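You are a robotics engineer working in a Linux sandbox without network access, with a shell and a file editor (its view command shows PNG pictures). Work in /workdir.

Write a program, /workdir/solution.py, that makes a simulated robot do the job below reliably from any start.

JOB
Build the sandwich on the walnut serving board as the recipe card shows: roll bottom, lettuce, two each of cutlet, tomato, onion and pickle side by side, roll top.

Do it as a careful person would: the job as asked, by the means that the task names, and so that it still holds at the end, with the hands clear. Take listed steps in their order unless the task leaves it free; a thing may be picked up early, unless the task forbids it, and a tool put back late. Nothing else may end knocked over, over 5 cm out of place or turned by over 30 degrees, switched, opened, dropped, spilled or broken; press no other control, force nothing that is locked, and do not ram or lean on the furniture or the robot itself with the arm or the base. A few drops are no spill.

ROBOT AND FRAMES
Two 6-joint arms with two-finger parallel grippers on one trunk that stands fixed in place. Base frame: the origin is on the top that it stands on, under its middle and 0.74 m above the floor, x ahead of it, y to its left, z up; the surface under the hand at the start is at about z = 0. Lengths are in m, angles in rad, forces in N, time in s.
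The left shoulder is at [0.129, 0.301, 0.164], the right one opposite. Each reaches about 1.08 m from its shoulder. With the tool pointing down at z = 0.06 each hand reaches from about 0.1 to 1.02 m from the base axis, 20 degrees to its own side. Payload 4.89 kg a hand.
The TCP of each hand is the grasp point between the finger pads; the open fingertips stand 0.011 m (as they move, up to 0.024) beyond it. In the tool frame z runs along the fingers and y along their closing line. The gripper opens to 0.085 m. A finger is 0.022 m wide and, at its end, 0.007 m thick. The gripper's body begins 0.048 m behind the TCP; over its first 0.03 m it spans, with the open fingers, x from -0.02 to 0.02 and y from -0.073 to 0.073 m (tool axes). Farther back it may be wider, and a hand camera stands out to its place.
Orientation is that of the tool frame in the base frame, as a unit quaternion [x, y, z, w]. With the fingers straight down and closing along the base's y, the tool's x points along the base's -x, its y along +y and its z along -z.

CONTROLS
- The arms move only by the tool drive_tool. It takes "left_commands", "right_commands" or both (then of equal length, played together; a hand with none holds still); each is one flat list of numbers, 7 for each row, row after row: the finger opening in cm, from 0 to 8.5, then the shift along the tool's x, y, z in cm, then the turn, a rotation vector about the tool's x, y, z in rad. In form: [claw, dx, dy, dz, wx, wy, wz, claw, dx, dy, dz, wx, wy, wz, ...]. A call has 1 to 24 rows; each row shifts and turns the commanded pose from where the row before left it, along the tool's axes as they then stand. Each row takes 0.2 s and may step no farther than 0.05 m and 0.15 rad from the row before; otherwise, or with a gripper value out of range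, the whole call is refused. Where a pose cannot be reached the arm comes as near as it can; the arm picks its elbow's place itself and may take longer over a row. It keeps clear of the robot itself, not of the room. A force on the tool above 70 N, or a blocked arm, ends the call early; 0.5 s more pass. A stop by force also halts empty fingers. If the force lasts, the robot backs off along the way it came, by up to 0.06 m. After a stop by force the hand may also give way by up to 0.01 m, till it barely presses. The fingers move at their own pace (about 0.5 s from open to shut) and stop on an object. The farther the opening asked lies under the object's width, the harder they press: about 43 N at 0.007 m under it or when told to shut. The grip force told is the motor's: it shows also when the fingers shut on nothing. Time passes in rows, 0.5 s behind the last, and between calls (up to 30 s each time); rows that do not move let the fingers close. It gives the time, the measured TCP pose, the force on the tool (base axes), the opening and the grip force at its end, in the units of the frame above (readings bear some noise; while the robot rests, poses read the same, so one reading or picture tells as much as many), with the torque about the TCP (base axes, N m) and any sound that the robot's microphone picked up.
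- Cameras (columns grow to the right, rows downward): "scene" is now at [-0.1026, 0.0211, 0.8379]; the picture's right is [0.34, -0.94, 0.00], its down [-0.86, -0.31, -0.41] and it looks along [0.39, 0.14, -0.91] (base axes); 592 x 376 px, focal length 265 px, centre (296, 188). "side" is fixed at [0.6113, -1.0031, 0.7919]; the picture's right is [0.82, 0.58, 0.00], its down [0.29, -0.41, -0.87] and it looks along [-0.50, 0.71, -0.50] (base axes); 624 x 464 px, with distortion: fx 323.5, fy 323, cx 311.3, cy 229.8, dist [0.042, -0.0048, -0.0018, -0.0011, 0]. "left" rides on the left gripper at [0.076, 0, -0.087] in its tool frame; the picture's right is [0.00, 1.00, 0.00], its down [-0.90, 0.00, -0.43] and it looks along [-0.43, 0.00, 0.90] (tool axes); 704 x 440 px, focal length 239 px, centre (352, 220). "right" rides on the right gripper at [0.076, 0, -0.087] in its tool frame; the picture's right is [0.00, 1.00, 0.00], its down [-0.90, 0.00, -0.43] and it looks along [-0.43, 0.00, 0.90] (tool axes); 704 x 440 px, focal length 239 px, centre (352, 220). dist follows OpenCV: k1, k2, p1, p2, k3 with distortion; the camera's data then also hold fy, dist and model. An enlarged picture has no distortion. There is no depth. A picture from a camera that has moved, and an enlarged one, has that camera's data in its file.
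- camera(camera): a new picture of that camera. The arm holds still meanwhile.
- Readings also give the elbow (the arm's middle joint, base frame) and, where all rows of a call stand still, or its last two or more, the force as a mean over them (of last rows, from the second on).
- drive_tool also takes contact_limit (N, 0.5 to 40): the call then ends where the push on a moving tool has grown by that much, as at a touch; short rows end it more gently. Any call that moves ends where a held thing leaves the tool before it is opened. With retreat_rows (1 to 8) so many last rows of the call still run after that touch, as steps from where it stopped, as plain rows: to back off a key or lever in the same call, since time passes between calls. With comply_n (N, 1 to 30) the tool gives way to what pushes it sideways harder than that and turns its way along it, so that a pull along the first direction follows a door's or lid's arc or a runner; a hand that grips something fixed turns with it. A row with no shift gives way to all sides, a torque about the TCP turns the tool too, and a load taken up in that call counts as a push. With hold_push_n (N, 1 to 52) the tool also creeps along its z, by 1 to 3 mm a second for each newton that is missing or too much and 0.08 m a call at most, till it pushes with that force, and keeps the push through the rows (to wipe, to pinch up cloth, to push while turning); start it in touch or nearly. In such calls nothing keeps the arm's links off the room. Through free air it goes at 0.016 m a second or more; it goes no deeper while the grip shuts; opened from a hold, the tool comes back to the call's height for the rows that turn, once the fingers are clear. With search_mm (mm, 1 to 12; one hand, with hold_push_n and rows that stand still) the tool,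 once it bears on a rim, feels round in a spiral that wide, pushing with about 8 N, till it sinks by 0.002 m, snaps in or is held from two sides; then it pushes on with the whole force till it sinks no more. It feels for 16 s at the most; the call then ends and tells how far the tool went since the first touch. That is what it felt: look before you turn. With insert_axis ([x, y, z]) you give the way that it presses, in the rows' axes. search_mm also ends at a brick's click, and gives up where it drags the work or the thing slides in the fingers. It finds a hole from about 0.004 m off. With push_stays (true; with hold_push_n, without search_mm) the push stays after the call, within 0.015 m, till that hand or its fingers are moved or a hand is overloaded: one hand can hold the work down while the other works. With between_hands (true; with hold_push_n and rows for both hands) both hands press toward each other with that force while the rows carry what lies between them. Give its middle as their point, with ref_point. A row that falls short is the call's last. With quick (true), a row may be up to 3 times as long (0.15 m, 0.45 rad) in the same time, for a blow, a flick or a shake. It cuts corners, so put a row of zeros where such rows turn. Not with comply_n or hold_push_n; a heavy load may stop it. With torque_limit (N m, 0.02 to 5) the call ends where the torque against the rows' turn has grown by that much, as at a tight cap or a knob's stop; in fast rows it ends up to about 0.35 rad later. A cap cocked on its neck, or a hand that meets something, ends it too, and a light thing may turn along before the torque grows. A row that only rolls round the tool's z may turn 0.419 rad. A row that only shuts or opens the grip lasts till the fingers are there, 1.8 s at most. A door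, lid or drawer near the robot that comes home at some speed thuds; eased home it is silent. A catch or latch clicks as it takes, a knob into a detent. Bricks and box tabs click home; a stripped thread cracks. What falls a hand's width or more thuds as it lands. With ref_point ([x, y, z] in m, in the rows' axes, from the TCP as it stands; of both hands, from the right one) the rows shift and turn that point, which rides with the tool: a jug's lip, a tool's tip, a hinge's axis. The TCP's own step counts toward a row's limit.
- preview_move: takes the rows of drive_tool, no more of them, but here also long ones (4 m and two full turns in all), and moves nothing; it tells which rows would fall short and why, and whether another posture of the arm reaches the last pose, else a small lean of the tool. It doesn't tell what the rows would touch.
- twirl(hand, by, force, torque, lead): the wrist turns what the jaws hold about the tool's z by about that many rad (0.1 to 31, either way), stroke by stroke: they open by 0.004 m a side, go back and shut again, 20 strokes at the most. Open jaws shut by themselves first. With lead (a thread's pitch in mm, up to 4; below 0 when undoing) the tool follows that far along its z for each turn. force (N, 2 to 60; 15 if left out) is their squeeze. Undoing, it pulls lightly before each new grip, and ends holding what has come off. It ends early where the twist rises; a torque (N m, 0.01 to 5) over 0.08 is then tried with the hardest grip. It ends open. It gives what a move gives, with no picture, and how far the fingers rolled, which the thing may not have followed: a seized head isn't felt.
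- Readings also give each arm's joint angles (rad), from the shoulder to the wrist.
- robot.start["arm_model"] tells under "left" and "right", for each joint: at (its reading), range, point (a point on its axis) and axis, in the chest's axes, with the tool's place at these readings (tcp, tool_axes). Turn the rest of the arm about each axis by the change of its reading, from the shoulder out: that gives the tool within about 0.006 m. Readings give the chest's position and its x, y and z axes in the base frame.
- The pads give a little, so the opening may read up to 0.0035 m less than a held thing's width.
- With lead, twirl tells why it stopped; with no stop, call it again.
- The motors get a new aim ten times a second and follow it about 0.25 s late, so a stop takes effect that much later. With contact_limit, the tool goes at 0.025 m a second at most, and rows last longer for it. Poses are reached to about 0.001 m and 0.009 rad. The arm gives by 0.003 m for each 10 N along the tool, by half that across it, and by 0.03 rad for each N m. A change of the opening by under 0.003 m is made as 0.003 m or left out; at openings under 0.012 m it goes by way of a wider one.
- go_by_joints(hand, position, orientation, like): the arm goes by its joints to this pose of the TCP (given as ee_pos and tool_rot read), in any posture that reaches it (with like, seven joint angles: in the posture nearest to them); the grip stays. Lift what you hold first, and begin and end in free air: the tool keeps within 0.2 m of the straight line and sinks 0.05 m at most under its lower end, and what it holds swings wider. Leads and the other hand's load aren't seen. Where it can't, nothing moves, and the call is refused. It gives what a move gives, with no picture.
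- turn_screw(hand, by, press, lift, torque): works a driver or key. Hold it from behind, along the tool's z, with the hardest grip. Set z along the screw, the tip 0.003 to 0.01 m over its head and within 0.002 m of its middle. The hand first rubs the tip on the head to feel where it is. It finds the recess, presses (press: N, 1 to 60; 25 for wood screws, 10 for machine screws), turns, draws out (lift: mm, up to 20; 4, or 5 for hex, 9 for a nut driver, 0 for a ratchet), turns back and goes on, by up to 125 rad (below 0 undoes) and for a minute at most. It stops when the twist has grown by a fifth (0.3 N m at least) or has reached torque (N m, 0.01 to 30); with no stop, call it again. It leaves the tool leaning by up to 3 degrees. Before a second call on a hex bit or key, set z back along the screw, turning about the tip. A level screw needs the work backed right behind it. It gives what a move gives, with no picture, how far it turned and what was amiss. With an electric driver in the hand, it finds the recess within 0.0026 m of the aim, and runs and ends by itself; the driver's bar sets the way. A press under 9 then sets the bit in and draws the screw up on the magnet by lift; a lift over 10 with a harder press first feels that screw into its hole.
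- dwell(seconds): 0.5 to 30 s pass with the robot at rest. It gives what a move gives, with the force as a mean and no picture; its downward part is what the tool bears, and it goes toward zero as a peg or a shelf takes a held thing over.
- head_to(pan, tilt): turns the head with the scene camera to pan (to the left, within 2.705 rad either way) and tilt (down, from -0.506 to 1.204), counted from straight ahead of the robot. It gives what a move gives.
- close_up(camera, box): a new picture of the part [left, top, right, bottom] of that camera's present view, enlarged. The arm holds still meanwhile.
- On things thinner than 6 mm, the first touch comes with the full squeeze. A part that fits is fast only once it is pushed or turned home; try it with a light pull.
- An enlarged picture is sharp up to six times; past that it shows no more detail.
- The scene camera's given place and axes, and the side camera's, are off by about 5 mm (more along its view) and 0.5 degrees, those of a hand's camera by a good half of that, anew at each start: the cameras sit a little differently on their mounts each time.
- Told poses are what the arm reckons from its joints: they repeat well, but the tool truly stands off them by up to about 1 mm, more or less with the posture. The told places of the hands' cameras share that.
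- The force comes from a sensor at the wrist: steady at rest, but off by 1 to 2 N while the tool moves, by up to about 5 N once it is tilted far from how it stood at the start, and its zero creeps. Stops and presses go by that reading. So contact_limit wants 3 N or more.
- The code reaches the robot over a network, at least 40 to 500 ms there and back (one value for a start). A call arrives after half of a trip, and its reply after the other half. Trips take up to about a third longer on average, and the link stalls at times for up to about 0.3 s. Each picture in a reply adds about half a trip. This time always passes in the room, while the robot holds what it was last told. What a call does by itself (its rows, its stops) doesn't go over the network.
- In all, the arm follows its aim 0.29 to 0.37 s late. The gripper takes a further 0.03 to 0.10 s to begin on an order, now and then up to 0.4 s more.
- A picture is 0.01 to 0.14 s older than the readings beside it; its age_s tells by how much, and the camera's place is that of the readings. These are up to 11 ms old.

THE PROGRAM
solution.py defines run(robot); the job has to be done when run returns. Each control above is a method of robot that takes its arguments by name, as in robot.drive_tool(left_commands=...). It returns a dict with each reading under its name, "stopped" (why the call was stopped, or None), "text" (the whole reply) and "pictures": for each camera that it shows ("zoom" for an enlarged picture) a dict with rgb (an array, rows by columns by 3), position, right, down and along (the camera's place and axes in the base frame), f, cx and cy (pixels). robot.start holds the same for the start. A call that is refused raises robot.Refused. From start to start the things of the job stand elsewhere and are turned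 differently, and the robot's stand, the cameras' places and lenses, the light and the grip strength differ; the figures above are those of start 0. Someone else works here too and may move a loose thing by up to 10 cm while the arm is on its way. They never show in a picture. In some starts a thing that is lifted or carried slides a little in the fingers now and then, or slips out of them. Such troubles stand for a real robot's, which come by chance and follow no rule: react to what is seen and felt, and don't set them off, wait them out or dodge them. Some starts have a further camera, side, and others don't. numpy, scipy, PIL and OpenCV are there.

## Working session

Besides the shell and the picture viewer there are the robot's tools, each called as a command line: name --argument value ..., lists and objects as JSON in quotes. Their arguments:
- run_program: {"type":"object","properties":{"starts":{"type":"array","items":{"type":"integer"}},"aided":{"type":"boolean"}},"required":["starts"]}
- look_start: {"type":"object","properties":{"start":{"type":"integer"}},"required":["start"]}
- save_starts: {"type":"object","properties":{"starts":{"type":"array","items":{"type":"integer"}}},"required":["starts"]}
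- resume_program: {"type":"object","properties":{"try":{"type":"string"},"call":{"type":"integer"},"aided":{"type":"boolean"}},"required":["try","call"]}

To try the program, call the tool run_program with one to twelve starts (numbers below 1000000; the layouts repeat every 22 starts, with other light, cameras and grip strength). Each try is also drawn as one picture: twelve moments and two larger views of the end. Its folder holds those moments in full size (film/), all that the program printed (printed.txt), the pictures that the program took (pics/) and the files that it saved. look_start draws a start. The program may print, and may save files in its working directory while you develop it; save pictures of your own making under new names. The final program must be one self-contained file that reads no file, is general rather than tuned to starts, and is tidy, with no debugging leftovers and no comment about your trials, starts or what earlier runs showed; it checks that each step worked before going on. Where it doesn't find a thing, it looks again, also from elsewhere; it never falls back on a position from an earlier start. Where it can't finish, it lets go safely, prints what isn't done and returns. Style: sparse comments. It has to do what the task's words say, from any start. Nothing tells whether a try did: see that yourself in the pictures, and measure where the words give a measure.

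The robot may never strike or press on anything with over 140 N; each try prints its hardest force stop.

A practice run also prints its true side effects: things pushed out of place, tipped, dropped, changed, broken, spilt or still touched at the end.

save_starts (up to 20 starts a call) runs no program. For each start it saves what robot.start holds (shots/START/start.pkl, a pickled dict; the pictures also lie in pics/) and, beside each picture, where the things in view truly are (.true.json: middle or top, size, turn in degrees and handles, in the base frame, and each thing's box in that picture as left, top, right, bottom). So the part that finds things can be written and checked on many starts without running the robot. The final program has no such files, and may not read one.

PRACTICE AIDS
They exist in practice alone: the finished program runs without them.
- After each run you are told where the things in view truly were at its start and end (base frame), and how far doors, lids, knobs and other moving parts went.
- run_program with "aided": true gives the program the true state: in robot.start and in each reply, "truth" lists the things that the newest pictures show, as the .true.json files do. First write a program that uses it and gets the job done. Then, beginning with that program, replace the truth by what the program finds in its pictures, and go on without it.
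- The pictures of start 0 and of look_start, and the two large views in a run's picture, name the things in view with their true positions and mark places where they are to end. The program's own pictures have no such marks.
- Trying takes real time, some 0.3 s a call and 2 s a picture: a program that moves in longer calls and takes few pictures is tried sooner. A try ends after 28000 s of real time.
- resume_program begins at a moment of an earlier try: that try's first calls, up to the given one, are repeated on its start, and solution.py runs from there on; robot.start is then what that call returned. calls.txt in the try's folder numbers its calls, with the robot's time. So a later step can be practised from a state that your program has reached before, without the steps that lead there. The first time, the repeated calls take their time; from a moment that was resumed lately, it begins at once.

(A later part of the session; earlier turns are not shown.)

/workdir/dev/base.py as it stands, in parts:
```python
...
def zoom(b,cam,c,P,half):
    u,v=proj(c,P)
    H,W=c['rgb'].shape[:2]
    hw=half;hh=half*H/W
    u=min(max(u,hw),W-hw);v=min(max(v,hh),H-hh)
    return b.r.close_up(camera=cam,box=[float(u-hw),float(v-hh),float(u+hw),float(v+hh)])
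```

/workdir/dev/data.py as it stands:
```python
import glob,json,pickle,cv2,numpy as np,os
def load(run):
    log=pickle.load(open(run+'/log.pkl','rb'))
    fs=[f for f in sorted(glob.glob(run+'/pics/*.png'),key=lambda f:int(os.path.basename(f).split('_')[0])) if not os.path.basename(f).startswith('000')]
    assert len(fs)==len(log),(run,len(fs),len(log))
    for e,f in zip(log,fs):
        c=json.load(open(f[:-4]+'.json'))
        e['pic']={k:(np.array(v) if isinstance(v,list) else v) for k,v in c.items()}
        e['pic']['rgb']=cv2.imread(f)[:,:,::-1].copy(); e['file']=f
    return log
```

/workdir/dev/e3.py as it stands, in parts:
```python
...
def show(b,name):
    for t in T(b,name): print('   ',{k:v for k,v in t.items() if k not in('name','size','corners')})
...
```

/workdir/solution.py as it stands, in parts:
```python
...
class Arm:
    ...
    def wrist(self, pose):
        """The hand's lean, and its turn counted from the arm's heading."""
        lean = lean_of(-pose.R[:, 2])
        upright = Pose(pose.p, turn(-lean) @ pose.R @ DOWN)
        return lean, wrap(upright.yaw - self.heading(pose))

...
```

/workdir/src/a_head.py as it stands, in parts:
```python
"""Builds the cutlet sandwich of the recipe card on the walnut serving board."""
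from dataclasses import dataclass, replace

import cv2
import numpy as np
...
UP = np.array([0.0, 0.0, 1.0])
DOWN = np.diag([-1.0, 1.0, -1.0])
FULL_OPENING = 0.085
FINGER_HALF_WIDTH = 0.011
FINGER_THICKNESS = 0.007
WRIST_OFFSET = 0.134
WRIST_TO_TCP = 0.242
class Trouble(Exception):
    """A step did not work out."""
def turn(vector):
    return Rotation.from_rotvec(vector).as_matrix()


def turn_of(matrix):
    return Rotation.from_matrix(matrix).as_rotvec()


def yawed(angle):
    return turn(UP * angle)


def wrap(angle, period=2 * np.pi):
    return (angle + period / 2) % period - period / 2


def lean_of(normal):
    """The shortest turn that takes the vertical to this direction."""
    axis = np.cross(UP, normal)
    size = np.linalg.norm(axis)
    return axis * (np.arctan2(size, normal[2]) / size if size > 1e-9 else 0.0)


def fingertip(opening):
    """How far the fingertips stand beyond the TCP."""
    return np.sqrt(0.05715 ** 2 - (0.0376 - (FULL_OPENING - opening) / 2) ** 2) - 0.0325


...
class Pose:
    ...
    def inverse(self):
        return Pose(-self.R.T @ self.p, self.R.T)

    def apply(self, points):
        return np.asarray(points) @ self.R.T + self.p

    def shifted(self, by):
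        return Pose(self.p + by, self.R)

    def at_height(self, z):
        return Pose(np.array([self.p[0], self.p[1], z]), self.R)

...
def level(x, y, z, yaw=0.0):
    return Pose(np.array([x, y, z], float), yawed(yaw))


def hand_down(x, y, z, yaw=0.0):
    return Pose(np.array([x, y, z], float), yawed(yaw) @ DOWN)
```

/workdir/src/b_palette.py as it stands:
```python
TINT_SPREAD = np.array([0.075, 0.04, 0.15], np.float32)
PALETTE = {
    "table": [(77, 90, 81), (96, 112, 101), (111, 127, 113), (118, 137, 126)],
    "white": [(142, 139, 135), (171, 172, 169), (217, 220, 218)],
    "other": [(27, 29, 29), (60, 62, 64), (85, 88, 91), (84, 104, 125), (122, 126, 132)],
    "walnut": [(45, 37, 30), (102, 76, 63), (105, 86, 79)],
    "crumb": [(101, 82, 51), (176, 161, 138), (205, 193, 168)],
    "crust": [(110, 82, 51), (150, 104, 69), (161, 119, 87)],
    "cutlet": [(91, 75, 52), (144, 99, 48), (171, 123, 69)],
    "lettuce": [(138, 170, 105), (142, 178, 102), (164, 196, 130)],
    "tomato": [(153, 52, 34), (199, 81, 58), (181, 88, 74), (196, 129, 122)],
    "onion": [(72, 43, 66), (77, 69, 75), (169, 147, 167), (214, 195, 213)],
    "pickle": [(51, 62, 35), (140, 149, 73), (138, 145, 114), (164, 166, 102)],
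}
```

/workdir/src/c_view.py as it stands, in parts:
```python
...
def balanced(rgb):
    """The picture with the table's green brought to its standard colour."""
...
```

View /workdir/dev/m1.png

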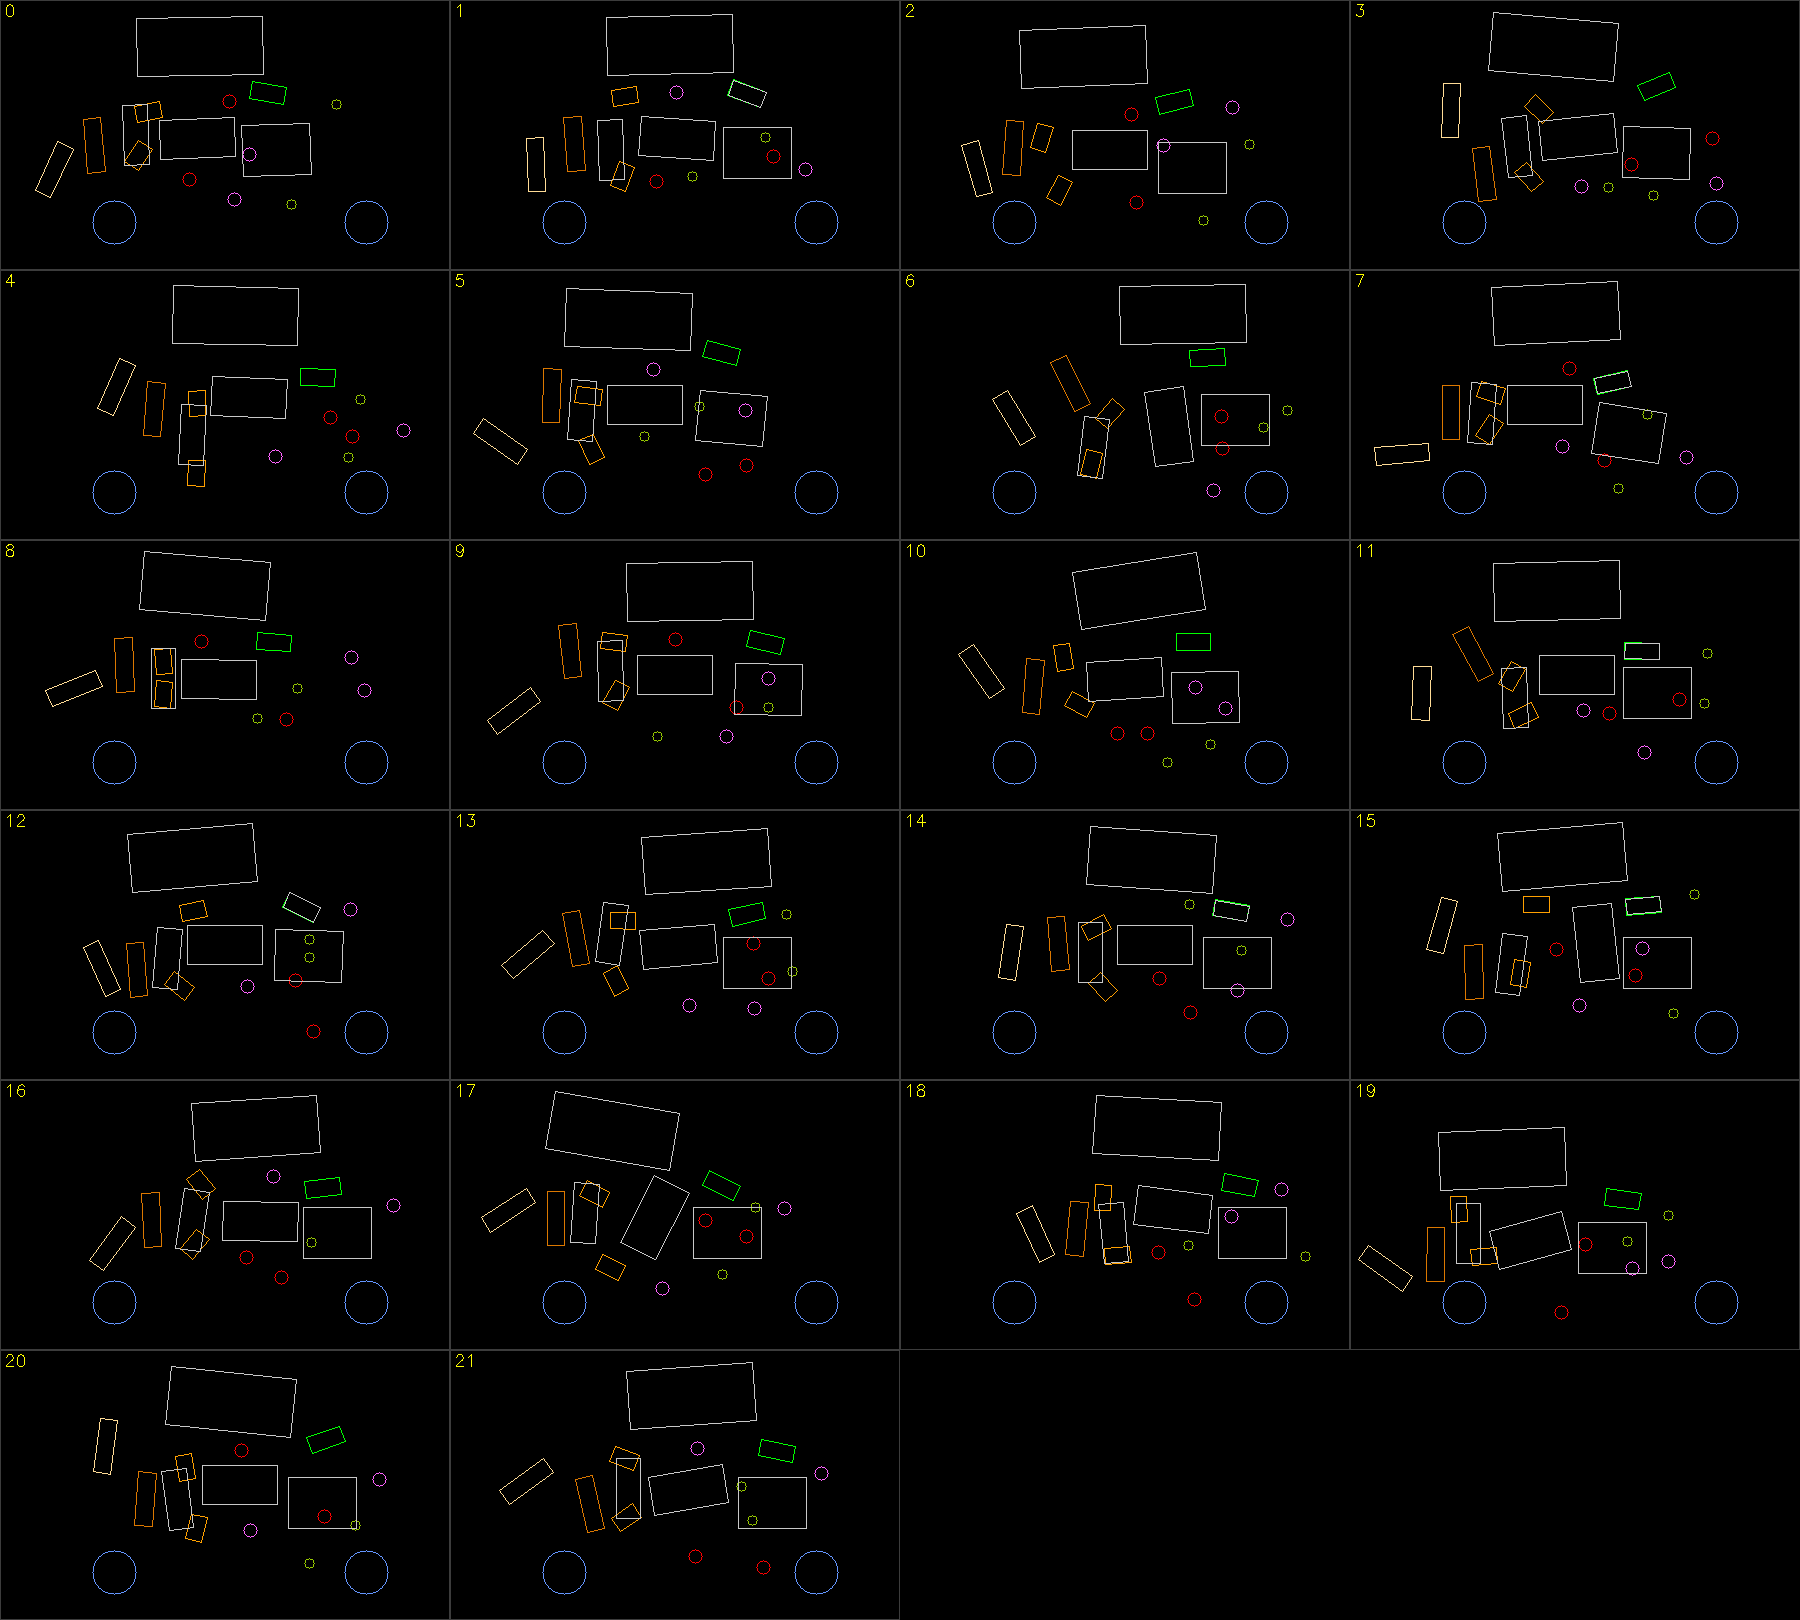

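```bash
cd /workdir; cat > dev/t5.py <<'E'
from lib import *
for r in sorted(glob.glob('runs/008*'))[:4]:
    log=load(r)
    for side in('left','right'):
        g=[]
        for e in log:
            if e['side']==side:
                rgb=e['pic']['rgb'].astype(np.float32)+.01; b=balanced(rgb); g.append((b/rgb)[100,100])
        g=np.array(g); print(r,side,g[:,1].round(2),(g[:,0]/g[:,1]).round(2),(g[:,2]/g[:,1]).round(2))
for f in sorted(glob.glob('runs/*/pics/*zoom.png')):
    c=json.load(open(f[:-4]+'.json')); print(f,cv2.imread(f).shape,c['f'],c['cx'],c['cy'])
E
python3 dev/t5.py; grep -n "close_up" dev/*.py | head -5
```

```text
runs/008_start22 left [1.12 1.33 1.28 1.41 1.48 1.61 1.56 1.37 1.36 1.24 1.27] [1.03 1.02 1.02 1.02 1.03 1.01 1.02 1.02 1.03 1.04 1.03] [1.01 1.02 1.02 1.03 1.02 1.02 1.03 1.03 1.03 1.   0.99]
runs/008_start22 right [0.91 0.97 0.87 1.05 1.04 0.97 0.93 0.8  0.79] [1.03 1.04 1.02 1.03 1.03 1.02 1.03 1.02 1.03] [1.02 1.01 1.   1.02 1.02 1.02 1.   1.01 1.01]
runs/008_start24 left [0.9  1.12 0.96 1.02 1.13 0.94 1.05 1.07 1.15 0.92 1.03] [1.   1.   0.98 0.98 1.   0.99 1.01 0.99 0.99 1.   1.  ] [0.98 1.   1.   0.99 1.   0.98 0.99 1.01 1.01 0.98 0.98]
runs/008_start24 right [0.94 1.1  1.07 1.2  1.16 0.99 0.99 0.97 0.86] [1.05 1.06 1.06 1.04 1.05 1.06 1.06 1.05 1.05] [0.98 0.98 0.97 0.98 0.98 0.97 0.96 0.96 0.96]
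runs/008_start25 left [0.81 0.94 0.86 0.81 0.86 0.88 0.86 0.89 0.97 0.93 0.81] [1.   0.99 0.99 1.   1.   1.   1.   0.99 1.   1.   1.  ] [0.97 0.98 0.97 0.98 0.98 0.98 0.99 0.97 0.98 0.97 0.97]
runs/008_start25 right [0.86 0.86 0.87 0.88 0.84 0.96 0.93 0.93 0.91] [1.02 1.02 1.02 1.02 1.03 1.01 1.02 1.02 1.02] [0.95 0.94 0.95 0.94 0.94 0.97 0.96 0.96 0.95]
runs/008_start28 left [1.13 1.13 1.13 1.21 1.23 1.21 1.2  1.   1.09 1.12 0.97] [1.   0.99 1.   1.01 1.01 1.01 1.01 0.99 0.99 1.01 1.01] [1.03 1.03 1.03 1.02 1.02 1.04 1.03 1.03 1.03 1.01 1.02]
runs/008_start28 right [0.96 1.13 1.15 1.03 0.88 0.92 0.98 0.96 1.01] [0.98 1.   0.99 0.99 0.97 0.99 0.98 0.99 1.  ] [1.08 1.07 1.08 1.07 1.07 1.08 1.05 1.06 1.06]
runs/003_start0/pics/001_zoom.png (376, 592, 3) 783.9 182.4 479.8
runs/003_start0/pics/002_zoom.png (458, 624, 3) 2222.1 -548.6 -301.5
runs/004_start0/pics/001_zoom.png (376, 592, 3) 783.9 182.4 479.8
runs/004_start0/pics/002_zoom.png (458, 624, 3) 2222.1 -548.6 -301.5
runs/004_start0/pics/005_zoom.png (440, 704, 3) 646.2 353.1 259.7
runs/004_start0/pics/015_zoom.png (440, 704, 3) 646.2 354.7 105.9
runs/004_start0/pics/030_zoom.png (440, 704, 3) 365.2 424.5 336.7
runs/006_start0/pics/045_zoom.png (458, 624, 3) 2222.1 -548.6 -301.5
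runs/006_start0/pics/048_zoom.png (458, 624, 3) 2219.4 -564.1 -239.8
runs/006_start0/pics/058_zoom.png (458, 624, 3) 2214.1 -408.2 13.7
runs/007_start8/pics/010_zoom.png (440, 704, 3) 646.2 364.7 168.4
runs/007_start8/pics/015_zoom.png (440, 704, 3) 933.3 357.1 156.8
runs/007_start8/pics/035_zoom.png (440, 704, 3) 646.2 363.9 168.7
runs/007_start8/pics/040_zoom.png (440, 704, 3) 560.0 351.1 196.4
runs/007_start8/pics/067_zoom.png (440, 704, 3) 933.3 344.6 185.8
runs/007_start8/pics/091_zoom.png (440, 704, 3) 933.3 348.9 195.9
runs/007_start8/pics/110_zoom.png (440, 704, 3) 933.3 349.7 182.3
dev/base.py:41:    return b.r.close_up(camera=cam,box=[float(u-hw),float(v-hh),float(u+hw),float(v+hh)])
```

```bash
cd /workdir; mkdir -p old; cp -r src old/src1
python3 - <<'E'
s=open('src/a_head.py').read()
s=s.replace("from dataclasses import dataclass, replace\n","from dataclasses import dataclass, replace\nfrom functools import cached_property\n")
s=s.replace('''def fingertip(opening):
    """How far the fingertips stand beyond the TCP."""
    return np.sqrt(0.05715 ** 2 - (0.0376 - (FULL_OPENING - opening) / 2) ** 2) - 0.0325
''','''def apart(a, b):
    """Level distance of two points."""
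    return np.linalg.norm(np.asarray(a)[:2] - np.asarray(b)[:2])


def box(xs, ys, zs):
    return np.array([[x, y, z] for x in xs for y in ys for z in zs], float)


def fingertip(opening):
    """How far the fingertips stand beyond the TCP."""
    return np.sqrt(0.05715 ** 2 - (0.0376 - (FULL_OPENING - opening) / 2) ** 2) - 0.0325


def tip_corners(opening):
    ys = [side * (opening / 2 + out) for side in (-1, 1) for out in (0, FINGER_THICKNESS)]
    return box((-FINGER_HALF_WIDTH, FINGER_HALF_WIDTH), ys, [fingertip(opening)])


def hand_parts(opening):
    """Corner points of the gripper's convex parts in the tool frame."""
    def slab(half_x, ys, z):
        return box((-half_x, half_x), ys, [z])

    tip, gap = fingertip(opening), opening / 2
    finger = [slab(0.011, (gap, gap + 0.008), tip), slab(0.011, (gap, gap + 0.016), tip - 0.012),
              slab(0.012, (gap, gap + 0.020), tip - 0.040)]
    links = [slab(0.020, (gap + 0.002, gap + 0.028), tip - 0.044), slab(0.020, (0.006, 0.066), -0.080)]
    palm = [slab(0.032, (-0.040, 0.040), -0.059), slab(0.036, (-0.040, 0.040), -0.085)]
    return [np.vstack(part) * [1, side, 1] for part in (finger, links) for side in (1, -1)] + [np.vstack(palm)]


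def hand_bulk(opening):
    """Points on the hand behind its fingers: knuckles, body, camera and wrist."""
    knuckle = opening / 2 + 0.026
    return np.vstack([box((-0.02, 0.02), (-knuckle, knuckle), [fingertip(opening) - 0.042]),
                      box((-0.02, 0.02), (-0.073, -0.035, 0, 0.035, 0.073), (-0.048, -0.078)),
                      box((0.05, 0.10), (-0.025, 0.025), (-0.078, -0.12)),
                      box((-0.04, 0.04), (-0.04, 0.04), (-0.12, -0.18, -0.24))])
''')
open('src/a_head.py','w').write(s)
E
cat > src/b_kinds.py <<'E'
@dataclass(frozen=True, eq=False)
class Kind:
    """Size, shape, look and handling of one sort of thing. Its x is its long axis, its origin its middle."""
    name: str
    length: float
    width: float
    height: float
    squareness: float       # exponent of the superellipse that is its outline
    profile: tuple          # (share of the height from the middle, inset) of that outline
    looks: dict             # how much each colour of the palette speaks for it
    squeeze: float = 0.0    # how far under its width the fingers close
    hold: float = 0.0       # the least grip force that counts as a hold
    tips: float = 0.002     # height of the gripping fingertips over its underside
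    play: float = 0.005     # how far from its place it may lie

    @property
    def is_round(self):
        return self.length == self.width

    def outline(self, inset=0.0, count=48):
        angle = np.linspace(0, 2 * np.pi, count, endpoint=False)
        rim = np.column_stack([np.cos(angle), np.sin(angle)])
        rim /= np.linalg.norm(rim, self.squareness, axis=1, keepdims=True)
        return rim * [self.length / 2 - inset, self.width / 2 - inset]

    @cached_property
    def surface(self):
        rings = [(self.outline(inset), share * self.height) for share, inset in self.profile]
        return np.vstack([np.column_stack([ring, np.full(len(ring), z)]) for ring, z in rings])


SLAB = ((-0.5, 0.0), (0.5, 0.0))
BOARD = Kind("serving board", 0.250, 0.130, 0.016, 40, ((-0.45, 0.0), (0.4, 0.0)), {"walnut": 1, "crust": 0.5})
ROLL_BOTTOM = Kind("roll bottom", 0.180, 0.058, 0.020, 2.8, ((-0.5, 0.006), (-0.1, 0.0), (0.45, 0.0)),
                   {"crumb": 1, "white": 0.6, "crust": 0.4}, squeeze=0.010, hold=1.5, play=0.012)
LETTUCE = Kind("lettuce leaf", 0.145, 0.073, 0.003, 2.6, ((0.0, 0.0),),
               {"lettuce": 1, "pickle": 0.3}, squeeze=0.014, tips=-0.0085, play=0.009)
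CUTLET = Kind("cutlet", 0.085, 0.055, 0.016, 2.5, ((-0.5, 0.005), (-0.2, 0.0), (0.2, 0.0), (0.5, 0.005)),
              {"cutlet": 1, "crust": 0.3}, squeeze=0.0045, hold=2.0, play=0.006)
TOMATO = Kind("tomato slice", 0.052, 0.052, 0.009, 2, SLAB, {"tomato": 1}, squeeze=0.006, hold=1.0, tips=0.0015)
ONION = Kind("onion slice", 0.048, 0.048, 0.009, 2, SLAB, {"onion": 1}, squeeze=0.0035, hold=1.0, tips=0.0015)
PICKLE = Kind("pickle chip", 0.036, 0.036, 0.009, 2, SLAB, {"pickle": 1}, squeeze=0.0045, hold=1.0, tips=0.0015)
ROLL_TOP = Kind("roll top", 0.180, 0.058, 0.026, 2.8, ((-0.5, 0.0), (-0.1, 0.001), (0.25, 0.007), (0.5, 0.020)),
                {"crust": 1, "crumb": 0.5, "cutlet": 0.5}, squeeze=0.012, hold=1.5, play=0.007)
FOODS = (ROLL_BOTTOM, ROLL_TOP, LETTUCE, CUTLET, TOMATO, ONION, PICKLE)

SINGLE, PAIR = (0.0,), (-0.0445, 0.0445)
RECIPE = ((ROLL_BOTTOM, SINGLE), (LETTUCE, SINGLE), (CUTLET, PAIR), (TOMATO, PAIR), (ONION, PAIR), (PICKLE, PAIR),
          (ROLL_TOP, SINGLE))

E
cat > src/c_view.py <<'E'
TABLE_COLOUR = np.array([99.0, 114.0, 103.0], np.float32)


def sample(image, pixels, outside=np.nan):
    flat = pixels.reshape(-1, 2)
    return ndimage.map_coordinates(image, flat.T[::-1], order=1, cval=outside).reshape(pixels.shape[:-1])


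def tints(rgb):
    """Warmth, greenness and brightness of colours."""
    r, g, b = np.moveaxis(np.log(np.asarray(rgb, np.float32) + 12), -1, 0)
    return np.stack([r - b, g - (r + b) / 2, (r + g + b) / 3], axis=-1)


def table_gain(rgb):
    """The factors that bring the table's green to its standard colour, or None where it doesn't show."""
    pixels = cv2.blur(rgb, (3, 3))[::3, ::3].reshape(-1, 3)
    tint = tints(pixels)[:, :2]
    middle = tints(TABLE_COLOUR)[:2]
    for spread in ((0.2, 0.05), (0.15, 0.04), (0.12, 0.03)):
        near = np.linalg.norm((tint - middle) / spread, axis=1) < 1
        if near.sum() < 500:
            return None
        middle = np.median(tint[near], axis=0)
    return (TABLE_COLOUR / np.median(pixels[near], axis=0)).astype(np.float32)


def told_place(picture):
    axes = np.column_stack([picture["right"], picture["down"], picture["along"]])
    return Pose(np.array(picture["position"]), Rotation.from_matrix(axes).as_matrix())


class View:
    """A hand camera's picture. seat: the camera's told place on the tool; mount: how far it sits off that."""

    def __init__(self, picture, seat, mount, opening, gain):
        self.tool = told_place(picture) @ seat.inverse()
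        self.camera = told_place(picture) @ Pose(mount, np.eye(3))
        self.opening = opening
        self.f = picture["f"]
        self.centre = np.array([picture["cx"], picture["cy"]]) - 0.5
        self.rgb = cv2.GaussianBlur(picture["rgb"].astype(np.float32), (0, 0), 0.7) * gain
        self.grey = self.rgb.mean(axis=2)
        self.hidden = self.covered(self.tool.apply(part) for part in hand_parts(opening))

    @cached_property
    def colours(self):
        """How well each pixel matches each colour of the palette."""
        tint = np.moveaxis(tints(self.rgb) / TINT_SPREAD, -1, 0).copy()
        likeness = {name: sum((1 + ((tint - swatch[:, None, None]) ** 2).sum(axis=0) / 8) ** -6
                              for swatch in tints(swatches) / TINT_SPREAD) for name, swatches in PALETTE.items()}
        total = sum(likeness.values())
        return {name: value / total for name, value in likeness.items()}

    def pixels(self, local):
        return self.f * local[..., :2] / np.maximum(local[..., 2:], 1e-3) + self.centre

    def project(self, points):
        return self.pixels(self.camera.inverse().apply(points))

    def scale(self, point):
        """Pixels for each metre at this point."""
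        return self.f / max(self.camera.inverse().apply(point)[2], 0.02)

    def covered(self, bodies):
        """The pixels that convex bodies cover, each given by its points."""
        mask = np.zeros(self.grey.shape, np.uint8)
        for body in bodies:
            local = self.camera.inverse().apply(body)
            if local[:, 2].max() > 0.01:
                cv2.fillConvexPoly(mask, cv2.convexHull(np.clip(self.pixels(local), -2e4, 2e4).astype(np.int32)), 1)
        return ndimage.binary_dilation(mask, iterations=2)

    def share(self, looks, gain=1.0, without=()):
        image = sum(min(1.0, gain * weight) * self.colours[name] for name, weight in looks.items())
        return np.where(self.hidden | self.covered(without), np.nan, image)


def mount_error(view):
    """How far the camera sits off the view's place for it, from the edges of the dark finger pads."""
    tip = fingertip(view.opening)
    points, outward = [], []
    for y in (-view.opening / 2, view.opening / 2):
        for z in np.linspace(tip - 0.030, tip - 0.006, 12):
            points += [[-FINGER_HALF_WIDTH, y, z], [FINGER_HALF_WIDTH, y, z]]
            outward += [[-1, 0, 0], [1, 0, 0]]
        for x in np.linspace(-0.006, 0.006, 10):
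            points.append([x, y, tip])
            outward.append([0, 0, 1])
    tool = view.camera.inverse() @ view.tool
    local = tool.apply(points)

    def drift(direction):
        return view.pixels(local + 1e-3 * np.array(direction) @ tool.R.T) - view.pixels(local)

    normal = drift(np.cross(outward, [0, 1, 0]))[:, ::-1] * [1, -1]
    normal *= (np.sign((drift(outward) * normal).sum(axis=1)) / np.linalg.norm(normal, axis=1))[:, None]
    grey = view.grey
    pad = np.percentile(grey[-60:], 25)
    best = np.zeros(3)
    for step, reach, gap in ((0.0015, 11, 2.5), (0.0005, 4, 1.2), (0.00015, 4, 0.8)):
        shifts = best + step * (np.indices([2 * reach + 1] * 3).reshape(3, -1).T - reach)
        edge = view.pixels(local - shifts[:, None])
        outer, inner = sample(grey, edge + gap * normal, pad), sample(grey, edge - gap * normal, pad)
        if gap > 2:
            score = np.clip((outer - inner) / (inner + 5), -0.3, 0.6) - 0.2 * np.clip(inner / pad - 1.5, 0, 2)
        else:
            edge = view.pixels(local - best)
            contrast = sample(grey, edge + 3 * normal, pad) - sample(grey, edge - 3 * normal, pad)
            score = (outer - inner) / np.maximum(contrast, 15)
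        best = shifts[score.mean(axis=1).argmax()]
    return best


E
cat > src/c_vision.py <<'E'
@dataclass(frozen=True, eq=False)
class Piece:
    kind: Kind
    pose: Pose
    score: float = 0.0

    def covers(self, point, margin=0.0):
        local = self.pose.inverse().apply(point)[..., :2] / (np.array([self.kind.length, self.kind.width]) / 2 + margin)
        return np.linalg.norm(local, self.kind.squareness, axis=-1) < 1

    @property
    def points(self):
        return self.pose.apply(self.kind.surface)

    def miss(self, other):
        """How far its middle or its ends lie from the other's."""
        swing = 0.0 if self.kind.is_round else wrap(self.pose.yaw - other.pose.yaw, np.pi) * self.kind.length / 2
        x, y, _ = other.pose.inverse().apply(self.pose.p)
        return np.hypot(x, abs(y) + 0.7 * abs(swing))


class Card:
    """The recipe card: a wedge whose foot is the y axis of its pose and that leans back along x."""
    HALF_WIDTH, HEIGHT, DEPTH, LEAN = 0.21, 0.265, 0.193, 0.53

    def __init__(self, pose):
        self.pose = pose
        self.points = pose.apply([[x, y, z] for y in (-self.HALF_WIDTH - 0.015, self.HALF_WIDTH + 0.015) for x, z in (
            (0, 0), (self.DEPTH, 0), (self.DEPTH, self.HEIGHT + 0.01), (self.LEAN * self.HEIGHT, self.HEIGHT + 0.01))])

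    def gap(self, points):
        x, y, z = self.pose.inverse().apply(points).T
        face = (self.LEAN * z - x) / np.hypot(1, self.LEAN)
        return np.max([face, np.abs(y) - self.HALF_WIDTH - 0.01, z - self.HEIGHT - 0.01], axis=0).min()


class Plan:
    """A grid on a level plane, to see pictures as from straight above."""

    def __init__(self, low, high, cell):
        self.cell = cell
        self.xy = np.stack(np.meshgrid(*(np.arange(a, b, cell) for a, b in zip(low, high)), indexing="ij"), axis=-1)

    @classmethod
    def round_about(cls, point, radius):
        return cls(point[:2] - radius, point[:2] + radius, radius / 55)

    def at(self, z):
        return np.dstack([self.xy, np.full(self.xy.shape[:2], z)])

    def stencil(self, radius):
        steps = np.arange(-np.ceil(radius / self.cell), np.ceil(radius / self.cell) + 1) * self.cell
        return np.stack(np.meshgrid(steps, steps, [0.0], indexing="ij"), axis=-1)[:, :, 0]


def stencil_mean(drawing, stencil, least_seen):
    """The drawing's mean under the stencil at each place; what is unseen beyond a share counts as 0."""
    weights = (stencil / stencil.sum()).astype(np.float32)
    total, seen = (cv2.filter2D(image.astype(np.float32), -1, weights, borderType=cv2.BORDER_CONSTANT)
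                   for image in (np.nan_to_num(drawing), np.isfinite(drawing)))
    return total / np.maximum(seen, least_seen)


TABLE = Plan((-0.12, -0.82), (0.76, 0.88), 0.004)


def find_card(views):
    """The card's foot is a straight edge of its width with the table before and beside it."""
    def fused(looks):
        drawings = np.array([sample(view.share(looks), view.project(TABLE.at(0.0))) for view in views])
        seen = np.isfinite(drawings).sum(axis=0)
        return np.where(seen > 0, np.nansum(drawings, axis=0) / np.maximum(seen, 1), np.nan)

    paper, green = fused({"white": 1, "other": 0.8}), fused({"table": 1})
    stencil = TABLE.stencil(Card.HALF_WIDTH + 0.04)
    best, card = 1.5, None
    for yaw in np.radians(np.arange(-40, 40.1, 1.0)):
        x, y, _ = np.moveaxis(stencil @ yawed(yaw), -1, 0)
        along, behind, before = np.abs(y) < Card.HALF_WIDTH, (x > 0) & (x < 0.016), (x < 0) & (x > -0.016)
        beside = behind & ~along & (np.abs(y) < Card.HALF_WIDTH + 0.03)
        score = (stencil_mean(paper, along & behind, 0.8) + stencil_mean(green, along & before, 0.8)
                 + 0.3 * stencil_mean(green, beside, 0.5))
        at = np.unravel_index(score.argmax(), score.shape)
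        if score[at] > best:
            best, card = score[at], Card(level(*TABLE.xy[at], 0.0, yaw))
    return card


def spot(view, kind, z, plan, without=()):
    """Rough places at this height where the picture shows this kind's colour and shape, the best first."""
    places = plan.at(z)
    drawing = sample(view.share(kind.looks, without=without), view.project(places))
    stencil = plan.stencil(np.hypot(kind.length, kind.width) / 2 + 0.02)
    yaws = np.linspace(0, np.pi, 1 if kind.is_round else 24, endpoint=False)
    scores = []
    for yaw in yaws:
        shape = Piece(kind, level(0, 0, 0, yaw))
        ring = shape.covers(stencil, 0.016) & ~shape.covers(stencil, 0.005)
        inside = stencil_mean(drawing, shape.covers(stencil, -0.002), 0.4 if kind is BOARD else 0.85)
        scores.append(inside - stencil_mean(drawing, ring, 0.3))
    score, turned = np.max(scores, axis=0), np.argmax(scores, axis=0)
    found = []
    while score.max() > 0.4 and len(found) < 4:
        at = np.unravel_index(score.argmax(), score.shape)
        found.append(Piece(kind, level(*places[at], yaws[turned[at]]), score[at]))
        score[found[-1].covers(places, 0.4 * kind.width)] = 0
    return found


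def is_its_colour(piece, views):
    """Whether the piece looks more like its kind than like any other food of a similar size."""
    def likeness(kind):
        shares = np.concatenate([view.share(kind.looks)[view.covered([piece.points])] for view in views])
        return np.nansum(shares) / max(np.isfinite(shares).sum(), 1)

    rivals = [kind for kind in FOODS if kind is not piece.kind and 0.75 < kind.length / piece.kind.length < 1.35]
    return likeness(piece.kind) > max([0.3] + [likeness(kind) for kind in rivals])


def outline_edges(view, image, piece, reach):
    """Points of the piece's outline, their pixels and normals, and how many pixels out its edge is seen."""
    surface = piece.kind.surface
    pixels = view.project(piece.points)
    ring = ConvexHull(pixels).vertices
    ring = np.append(ring, ring[0])
    sides = np.diff(pixels[ring], axis=0)
    marks = np.concatenate([[0], np.cumsum(np.linalg.norm(sides, axis=1))])
    at = (np.arange(72) + 0.5) / 72 * marks[-1]
    points = np.column_stack([np.interp(at, marks, column) for column in surface[ring].T])
    normals = sides[np.searchsorted(marks, at) - 1][:, ::-1] * [1, -1]
    normals /= np.linalg.norm(normals, axis=1, keepdims=True)
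    middle = view.project(piece.pose.apply(points))
    reach = max(3.0, reach * view.scale(piece.pose.p))
    steps = np.arange(-reach - 3, reach + 3.01, 0.25)
    profile = sample(image, middle[:, None] + steps[:, None] * normals[:, None])
    kernel = -np.arange(-12, 13) * np.exp(-np.arange(-12, 13) ** 2 / 60)
    drop = np.nan_to_num(ndimage.correlate1d(profile, kernel / kernel[:12].sum(), axis=1)[:, 12:-12])
    visible = np.isfinite(profile[:, np.abs(steps) <= 3]).all(axis=1)
    steps = steps[12:-12]
    best = (drop * (1 - 0.4 * (steps / reach) ** 2)).argmax(axis=1)
    offsets = np.where(drop[np.arange(len(best)), best] > 0.25, steps[best], np.nan)
    return points[visible], middle[visible], normals[visible], offsets[visible]


def nudge(pose, by):
    return pose @ Pose(np.array(by[:3], float), turn(by[3:6]))


def fit_outline(piece, views, freedom, without=(), reaches=(0.012, 0.006, 0.003, 0.002)):
    """Fits the piece's outline to the pictures. freedom: how far it may shift and turn in its own axes."""
    images = [view.share(piece.kind.looks, 2.0, without) for view in views]
    start, freedom, change = piece.pose, np.append(freedom, 0.001), np.zeros(7)

    def misses(change):
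        pose = nudge(start, change * freedom)
        return change[6] * freedom[6] + np.concatenate([
            (((view.project(pose.apply(points)) - middle) * normals).sum(axis=1) - offsets) / view.scale(start.p)
            for view, (points, middle, normals, offsets) in zip(views, edges)])

    def cost(change):
        miss = np.nan_to_num(misses(change)) / (reach / 4)
        return np.append(np.sign(miss) * np.sqrt(np.log1p(miss ** 2)), 0.7 * change)

    for reach in reaches:
        edges = [outline_edges(view, image, piece, reach) for view, image in zip(views, images)]
        change = least_squares(cost, change, max_nfev=15).x
        piece = replace(piece, pose=nudge(start, change * freedom))
    miss = np.abs(misses(change))
    return replace(piece, score=(miss < 0.002).sum() / max(len(miss), 30 * len(views)))


def fit_face(piece, views):
    """Height and tilt of the piece's top face, from where its pattern lies in two pictures."""
    kind = piece.kind
    half = np.array([kind.length, kind.width]) / 2
    face = Plan(-half, half, kind.width / 70).at(kind.height / 2).reshape(-1, 3)
    face = face[Piece(kind, level(0, 0, 0)).covers(face, -0.002 - kind.profile[-1][1])]
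    across = np.cross(views[1].camera.p - views[0].camera.p, UP)
    across /= np.linalg.norm(across)
    top = Pose(UP * kind.height / 2, np.eye(3))

    def moved(change):
        return nudge(piece.pose @ top, [0, 0, change[0] * 0.001, change[1] * 0.03, change[2] * 0.03, 0]) @ top.inverse()

    def pattern(view, blur):
        image, blur = np.log(view.grey + 5), max(0.6, blur * view.scale(piece.pose.p))
        return np.tanh(8 * (cv2.GaussianBlur(image, (0, 0), blur) - cv2.GaussianBlur(image, (0, 0), 3 * blur))) * ~view.hidden

    def difference(change):
        points = moved(change).apply(face)
        a, b = (sample(image, view.project(points + across * side * change[3] * 0.0002), 0.0)
                for view, image, side in zip(views, patterns, (1, -1)))
        return a / max(np.linalg.norm(a), 1e-6) - b / max(np.linalg.norm(b), 1e-6)

    starts = [np.array([0, a, b, 0.0]) for a in range(-6, 7, 3) for b in range(-6, 7, 3)]
    for blur in (0.0012, 0.0004):
        patterns = [pattern(view, blur) for view in views]
        change = min(starts, key=lambda guess: np.linalg.norm(difference(guess)))
        starts = [least_squares(lambda guess: np.append(difference(guess), 0.003 * guess), change, max_nfev=20).x]
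    return replace(piece, pose=moved(starts[0]))


def triangulate(views, points):
    """The point nearest to the lines from each camera through its point."""
    rays = [(point - view.camera.p) / np.linalg.norm(point - view.camera.p) for view, point in zip(views, points)]
    across = [np.eye(3) - np.outer(ray, ray) for ray in rays]
    return np.linalg.solve(sum(across), sum(matrix @ view.camera.p for matrix, view in zip(across, views)))


def settled(piece):
    """The piece without the small tilts and heights that only come from measuring."""
    kind, pose = piece.kind, piece.pose
    flat = pose.tilt < 0.1 or kind is LETTUCE
    if kind is BOARD or pose.p[2] - kind.height / 2 < (0.0035 if flat else 0.0025):
        return replace(piece, pose=level(*pose.p[:2], kind.height / 2, pose.yaw))
    return replace(piece, pose=level(*pose.p, pose.yaw)) if flat else piece


def measure(guess, views, without=()):
    """The exact pose of the piece near the guess, from two pictures, or None if it isn't there."""
    kind = guess.kind
    plan = Plan.round_about(guess.pose.p, kind.length / 2 + 0.06)
    found = [spot(view, kind, guess.pose.p[2], plan, without) for view in views]
    if not all(found):
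        return None
    found = [min(pieces, key=lambda piece: apart(piece.pose.p, guess.pose.p)) for pieces in found]
    middle = triangulate(views, [piece.pose.p for piece in found])
    piece = Piece(kind, Pose(middle, found[0].pose.R))
    piece = fit_outline(piece, views, [0.02, 0.02, 0.02, 0.3, 0.3, 0.0 if kind.is_round else 0.3], without)
    if piece.score < 0.5 or not -0.005 < piece.pose.p[2] < 0.12 or not is_its_colour(piece, views):
        return None
    return settled(piece if kind in (BOARD, LETTUCE) else fit_face(piece, views))


E
cat > src/d_arm.py <<'E'
class Arm:
    """One arm with its gripper and its camera."""

    def __init__(self, robot, side):
        self.robot, self.side = robot, side
        self.sign = 1 if side == "left" else -1
        self.base = np.array(robot.start["arm_model"][side]["point"][0][:2])
        self.opening = FULL_OPENING
        self.read(robot.start)
        self.seat = self.pose.inverse() @ told_place(robot.start["pictures"][side])
        self.mount_errors = []
        self.gain = np.ones(3, np.float32)
        self.load = None

    def read(self, reply):
        side = self.side
        self.pose = Pose(np.array(reply[side + "_ee_pos"]), Rotation.from_quat(reply[side + "_tool_rot"]).as_matrix())
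        self.width = reply[side + "_gripper_width"]
        self.grip_force = reply[side + "_grasp_force"]

    def look(self, focus=None):
        """A picture, enlarged round the piece in focus if that is small."""
        picture = self.robot.camera(camera=self.side)["pictures"][self.side]
        gain = table_gain(picture["rgb"])
        self.gain = self.gain if gain is None else gain
        if self.opening == FULL_OPENING and len(self.mount_errors) < 9:
            self.mount_errors.append(mount_error(View(picture, self.seat, np.zeros(3), self.width, self.gain)))
        setting = (self.seat, np.median(self.mount_errors, axis=0), self.width, self.gain)
        view = View(picture, *setting)
        if focus is None:
            return view
        size = np.array(view.grey.shape[::-1])
        half = size / size[1] * (focus.kind.length / 2 + 0.045) * view.scale(focus.pose.p)
        if half[1] > 0.35 * size[1]:
            return view
        middle = np.clip(view.project(focus.pose.p), half, size - half)
        reply = self.robot.close_up(camera=self.side, box=[float(edge) for edge in (*(middle - half), *(middle + half))])
        return View(reply["pictures"]["zoom"], *setting)

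    def wrist_place(self, pose):
        return (pose.p - WRIST_TO_TCP * pose.R[:, 2])[:2] - self.base

    def attitude(self, pose):
        """The hand's yaw, unwound to lie within half a turn of the arm's heading, and its lean in that frame."""
        dx, dy = self.wrist_place(pose)
        heading = np.arctan2(dy, dx) + self.sign * np.arcsin(min(1.0, WRIST_OFFSET / np.hypot(dx, dy)))
        lean = lean_of(-pose.R[:, 2])
        yaw = heading + wrap(Pose(pose.p, turn(-lean) @ pose.R @ DOWN).yaw - heading)
        return yaw, yawed(-yaw) @ lean, yaw - heading

    def strain(self, pose):
        """How awkward the pose is for the arm; infinite where it is surely out of reach."""
        radius, twist = np.linalg.norm(self.wrist_place(pose)), abs(self.attitude(pose)[2])
        if not 0.23 < radius < 0.93 or twist > 2.85:
            return np.inf
        return 0.1 * twist + 15 * max(0.0, 0.28 - radius) + 8 * max(0.0, radius - 0.86)

    def sweep(self, start, end, floor):
        """Poses from start to end that go round the arm's base, no lower than floor(xy)."""
        def outside(xy):
            return self.base + (xy - self.base) * max(1.0, keep_out / np.linalg.norm(xy - self.base))

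        (yaw0, lean0, _), (yaw1, lean1, _) = self.attitude(start), self.attitude(end)
        keep_out = 0.33 if apart(start.p, end.p) > 0.12 or abs(yaw1 - yaw0) > 0.3 else 0.0
        first, last = outside(start.p[:2]), outside(end.p[:2])
        count = int(np.clip(max(apart(first, last) / 0.06, abs(yaw1 - yaw0) / 0.5), 1, 7))
        poses = [start.at_height(max(start.p[2], floor(start.p[:2])))]
        for s in np.linspace(0, 1, count + 1):
            xy = outside((1 - s) * first + s * last)
            z = max((1 - s) * start.p[2] + s * end.p[2], floor(xy))
            poses.append(Pose(np.array([*xy, z]), yawed((1 - s) * yaw0 + s * yaw1) @ turn((1 - s) * lean0 + s * lean1) @ DOWN))
        return poses + [end.at_height(max(end.p[2], floor(end.p[:2]))), end]

    def commands(self, poses):
        rows, last = [], self.pose
        for pose in poses:
            step = last.inverse() @ pose
            rows += [self.opening * 100, *(step.p * 100), *turn_of(step.R)]
            last = pose
        return {self.side + "_commands": [float(value) for value in rows]}

    def reaches(self, poses):
        try:
            reply = self.robot.preview_move(**self.commands(poses))
        except self.robot.Refused:
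            return False
        return "fall short" not in reply["text"]

    def rows(self, poses, speed):
        """The way through the poses in even steps, eased in and out."""
        poses = [self.pose] + list(poses)
        steps = [a.inverse() @ b for a, b in zip(poses, poses[1:])]
        costs = [max(np.linalg.norm(s.p) / (0.2 * speed), np.linalg.norm(turn_of(s.R)) / 0.13, 1e-6) for s in steps]
        marks = np.concatenate([[0], np.cumsum(costs)])
        pace = np.ones(int(np.ceil(marks[-1])) + 1)
        pace[[0, -1]] = 0.5
        rows = []
        for mark in np.cumsum(pace) / pace.sum() * marks[-1]:
            i = min(np.searchsorted(marks, mark), len(steps)) - 1
            s = (mark - marks[i]) / costs[i]
            rows.append(poses[i] @ Pose(steps[i].p * s, turn(turn_of(steps[i].R) * s)))
        return rows

    def follow(self, poses, speed=0.2, **options):
        """Drives through the poses. Returns why it stopped early, or None."""
        rows, lags = self.rows(poses, speed), 0
        while rows:
            size = int(np.ceil(len(rows) / np.ceil(len(rows) / 24)))
            reply = self.robot.drive_tool(**self.commands(rows[:size]), **options)
            self.read(reply)
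            if reply["stopped"]:
                return reply["stopped"]
            behind = self.pose.inverse() @ rows[size - 1]
            if np.linalg.norm(behind.p) < 0.004 and np.linalg.norm(turn_of(behind.R)) < 0.02:
                rows = rows[size:]
                continue
            lags += 1
            if lags > 2:
                return "the arm fell short"
            passed = int(np.argmin([np.linalg.norm(row.p - self.pose.p) + 0.1 * np.linalg.norm(row.R - self.pose.R)
                                    for row in rows[:size]]))
            rows = self.rows(rows[passed:], speed)
        return None

    def feel_down(self, goal):
        """Creeps to the goal until something is touched. Returns how far from it the hand stopped."""
        self.follow([goal], 0.008, contact_limit=3.0)
        return np.linalg.norm(self.pose.p - goal.p)

    def set_opening(self, opening):
        self.opening = min(opening, FULL_OPENING)
        self.read(self.robot.drive_tool(**self.commands([self.pose])))


E
cat > src/e_grasp.py <<'E'
PITCHES = np.radians([0, 8, -8, 16, -16, 24, -24, 32, -32])
COLOUR_HEIGHTS = {"white": 0.006, "other": 0.013, "walnut": 0.016, "crumb": 0.020, "crust": 0.026, "cutlet": 0.029,
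                  "lettuce": 0.020, "tomato": 0.015, "onion": 0.015, "pickle": 0.015}


@dataclass(frozen=True, eq=False)
class Grasp:
    pose: Pose
    opening: float
    cost: float


def clutter(frame, half_width, opening, views):
    """The share of the room for the open fingers, beside a piece's underside, that higher things seem to take up."""
    out = np.linspace(half_width + 0.004, opening / 2 + FINGER_THICKNESS + 0.006, 6)
    shares = []
    for side in (-1, 1):
        points = frame.apply(box(np.linspace(-0.014, 0.014, 8), side * out, [0.004]))
        higher = {name: 1.0 for name, height in COLOUR_HEIGHTS.items() if height > points[:, 2].mean() - 0.0015}
        shares.append(min(sum(sample(view.colours[name], view.project(points), 0.0).mean() for name in higher) for view in views))
    return max(shares)


def grasps(piece, views):
    """Ways to take the piece across its width, with the hand pitched or not."""
    kind = piece.kind
    closed = kind.width - kind.squeeze
    for spin in np.linspace(0, 2 * np.pi, 24 if kind.is_round else 2, endpoint=False):
        frame = piece.pose @ level(0, 0, -kind.height / 2, spin)
        openings = [min(kind.width + spare, FULL_OPENING) for spare in (0.016, 0.009)]
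        crowding, opening = min((4 * clutter(frame, kind.width / 2, opening, views) + extra, opening)
                                for opening, extra in zip(openings, (0.0, 0.5)))
        for pitch in PITCHES:
            slope, depth = max(np.tan(abs(pitch)), 1e-6), 0.35 * kind.height
            pad_middle = (min(depth / slope, 2 * FINGER_HALF_WIDTH / np.cos(pitch) - depth * slope) - depth * slope) / 2
            tip = [-np.sign(pitch) * (FINGER_HALF_WIDTH * np.cos(pitch) - pad_middle), 0,
                   kind.tips + FINGER_HALF_WIDTH * abs(np.sin(pitch))]
            pose = frame @ Pose(np.array(tip), turn([0, pitch, 0]) @ DOWN) @ level(0, 0, -fingertip(closed))
            lowest = pose.apply(np.vstack([tip_corners(opening), tip_corners(closed)]))[:, 2].min()
            lift = max(0.0, 0.001 - lowest) / frame.R[2, 2]
            yield Grasp(pose.shifted(frame.R[:, 2] * lift), opening, crowding + 150 * lift + 3 * abs(pitch))


E
cat > src/f_cook.py <<'E'
class Cook:
    """Builds the sandwich layer by layer, checking each piece in pictures before it takes the next."""

    def __init__(self, robot):
        self.arms = [Arm(robot, "left"), Arm(robot, "right")]
        self.arm = self.arms[0]
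        self.card = self.board = None
        self.axis = level(0, 0, 0)      # the sandwich in the board's frame
        self.layers = []                # the kinds of the finished layers
        self.filled = []                # the places taken in the layer being laid
        self.sightings = []
        self.setbacks = 0

    @property
    def height(self):
        return BOARD.height + sum(kind.height for kind in self.layers)

    def slot(self, kind, offset):
        place = self.board.pose @ self.axis @ level(offset, 0, 0)
        return Piece(kind, place.at_height(self.height + kind.height / 2))

    def stack(self):
        """Corner points of a box round the sandwich so far."""
        top = self.height + max([piece.kind.height for piece in self.filled], default=0.0)
        return (self.board.pose @ self.axis).at_height(0).apply(box((-0.095, 0.095), (-0.04, 0.04), (BOARD.height, top)))

    def from_stack(self, points):
        """How far the points lie beside and above the sandwich."""
        local = np.abs((self.board.pose @ self.axis).inverse().apply(points)[:, :2]) - [0.095, 0.04]
        return np.linalg.norm(np.maximum(local, 0), axis=1), points[:, 2] - self.stack()[:, 2].max()

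    # Moving

    def is_clear(self, pose, opening, margin=0.012):
        bulk = pose.apply(hand_bulk(opening))
        if self.board and np.max(self.from_stack(bulk), axis=0).min() < margin:
            return False
        points = np.vstack([bulk, pose.apply(tip_corners(opening))])
        return bulk[:, 2].min() > 0.028 and (self.card is None or self.card.gap(points) > margin)

    def floor(self, arm, xy):
        """The least height at which the hand may travel over this place."""
        if self.board is None:
            return 0.36 if self.card is None else 0.16
        hang, radius = 0.035, 0.08
        if arm.load:
            hang += 0.02 * (arm.load.kind is LETTUCE)
            radius = max(radius, arm.load.kind.length / 2 + 0.02)
        beside, above = self.from_stack(np.array([[*xy, 0.0]]))
        return hang + max(0.042 if arm.load else 0.06, 0.008 - above[0] - 0.5 * max(0.0, beside[0] - radius))

    def route(self, arm, goal, beyond=()):
        """A way to the goal that the arm can go and that clears the card, or None."""
        def floor(xy):
            return self.floor(arm, xy)

        middle = Pose(np.array([0.33, (arm.pose.p[1] + goal.p[1]) / 2, max(arm.pose.p[2], goal.p[2])]), goal.R)
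        for stops in ([arm.pose, goal], [arm.pose, middle, goal]):
            way = [pose for a, b in zip(stops, stops[1:]) for pose in arm.sweep(a, b, floor)]
            if self.clears_card(arm, way) and arm.reaches(way + list(beyond)):
                return way
        return None

    def clears_card(self, arm, way):
        if self.card is None:
            return True
        points = np.vstack([hand_bulk(arm.opening), tip_corners(arm.opening)] + ([arm.load.points] if arm.load else []))
        least = min(0.012, self.card.gap(arm.pose.apply(points)) - 0.002)
        return all(self.card.gap(pose.apply(points)) > least for pose in arm.rows(way, 0.1))

    def go(self, arm, goals):
        """Goes to the first of the goals that can be reached."""
        for goal in goals:
            way = self.route(arm, goal)
            if way:
                return self.travel(arm, way)
        raise Trouble(f"the {arm.side} arm has no way to where it is needed")

    @staticmethod
    def travel(arm, way):
        stop = arm.follow(way)
        if stop:
            raise Trouble(f"the {arm.side} arm was stopped: {stop}")

    def park(self, arm, ahead=False):
        """Puts the arm aside, or high ahead of its base, which turns its shoulder away from the work."""
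        goal = hand_down(0.40, 0.286 * arm.sign, 0.52) if ahead else hand_down(0.40, 0.62 * arm.sign, 0.36)
        if np.linalg.norm(arm.pose.p - goal.p) > 0.01:
            self.go(arm, [goal, goal.shifted([0.05, 0, 0])])

    def use(self, arm, other_ahead=False):
        self.park(next(other for other in self.arms if other is not arm), other_ahead)
        self.arm = arm
        return arm

    def arms_for(self, point):
        """The arms in the order in which they suit this place; the one at work has a head start."""
        return sorted(self.arms, key=lambda arm: apart(point, arm.base) - 0.25 * (arm is self.arm))

    # Looking

    def surveys(self, arms):
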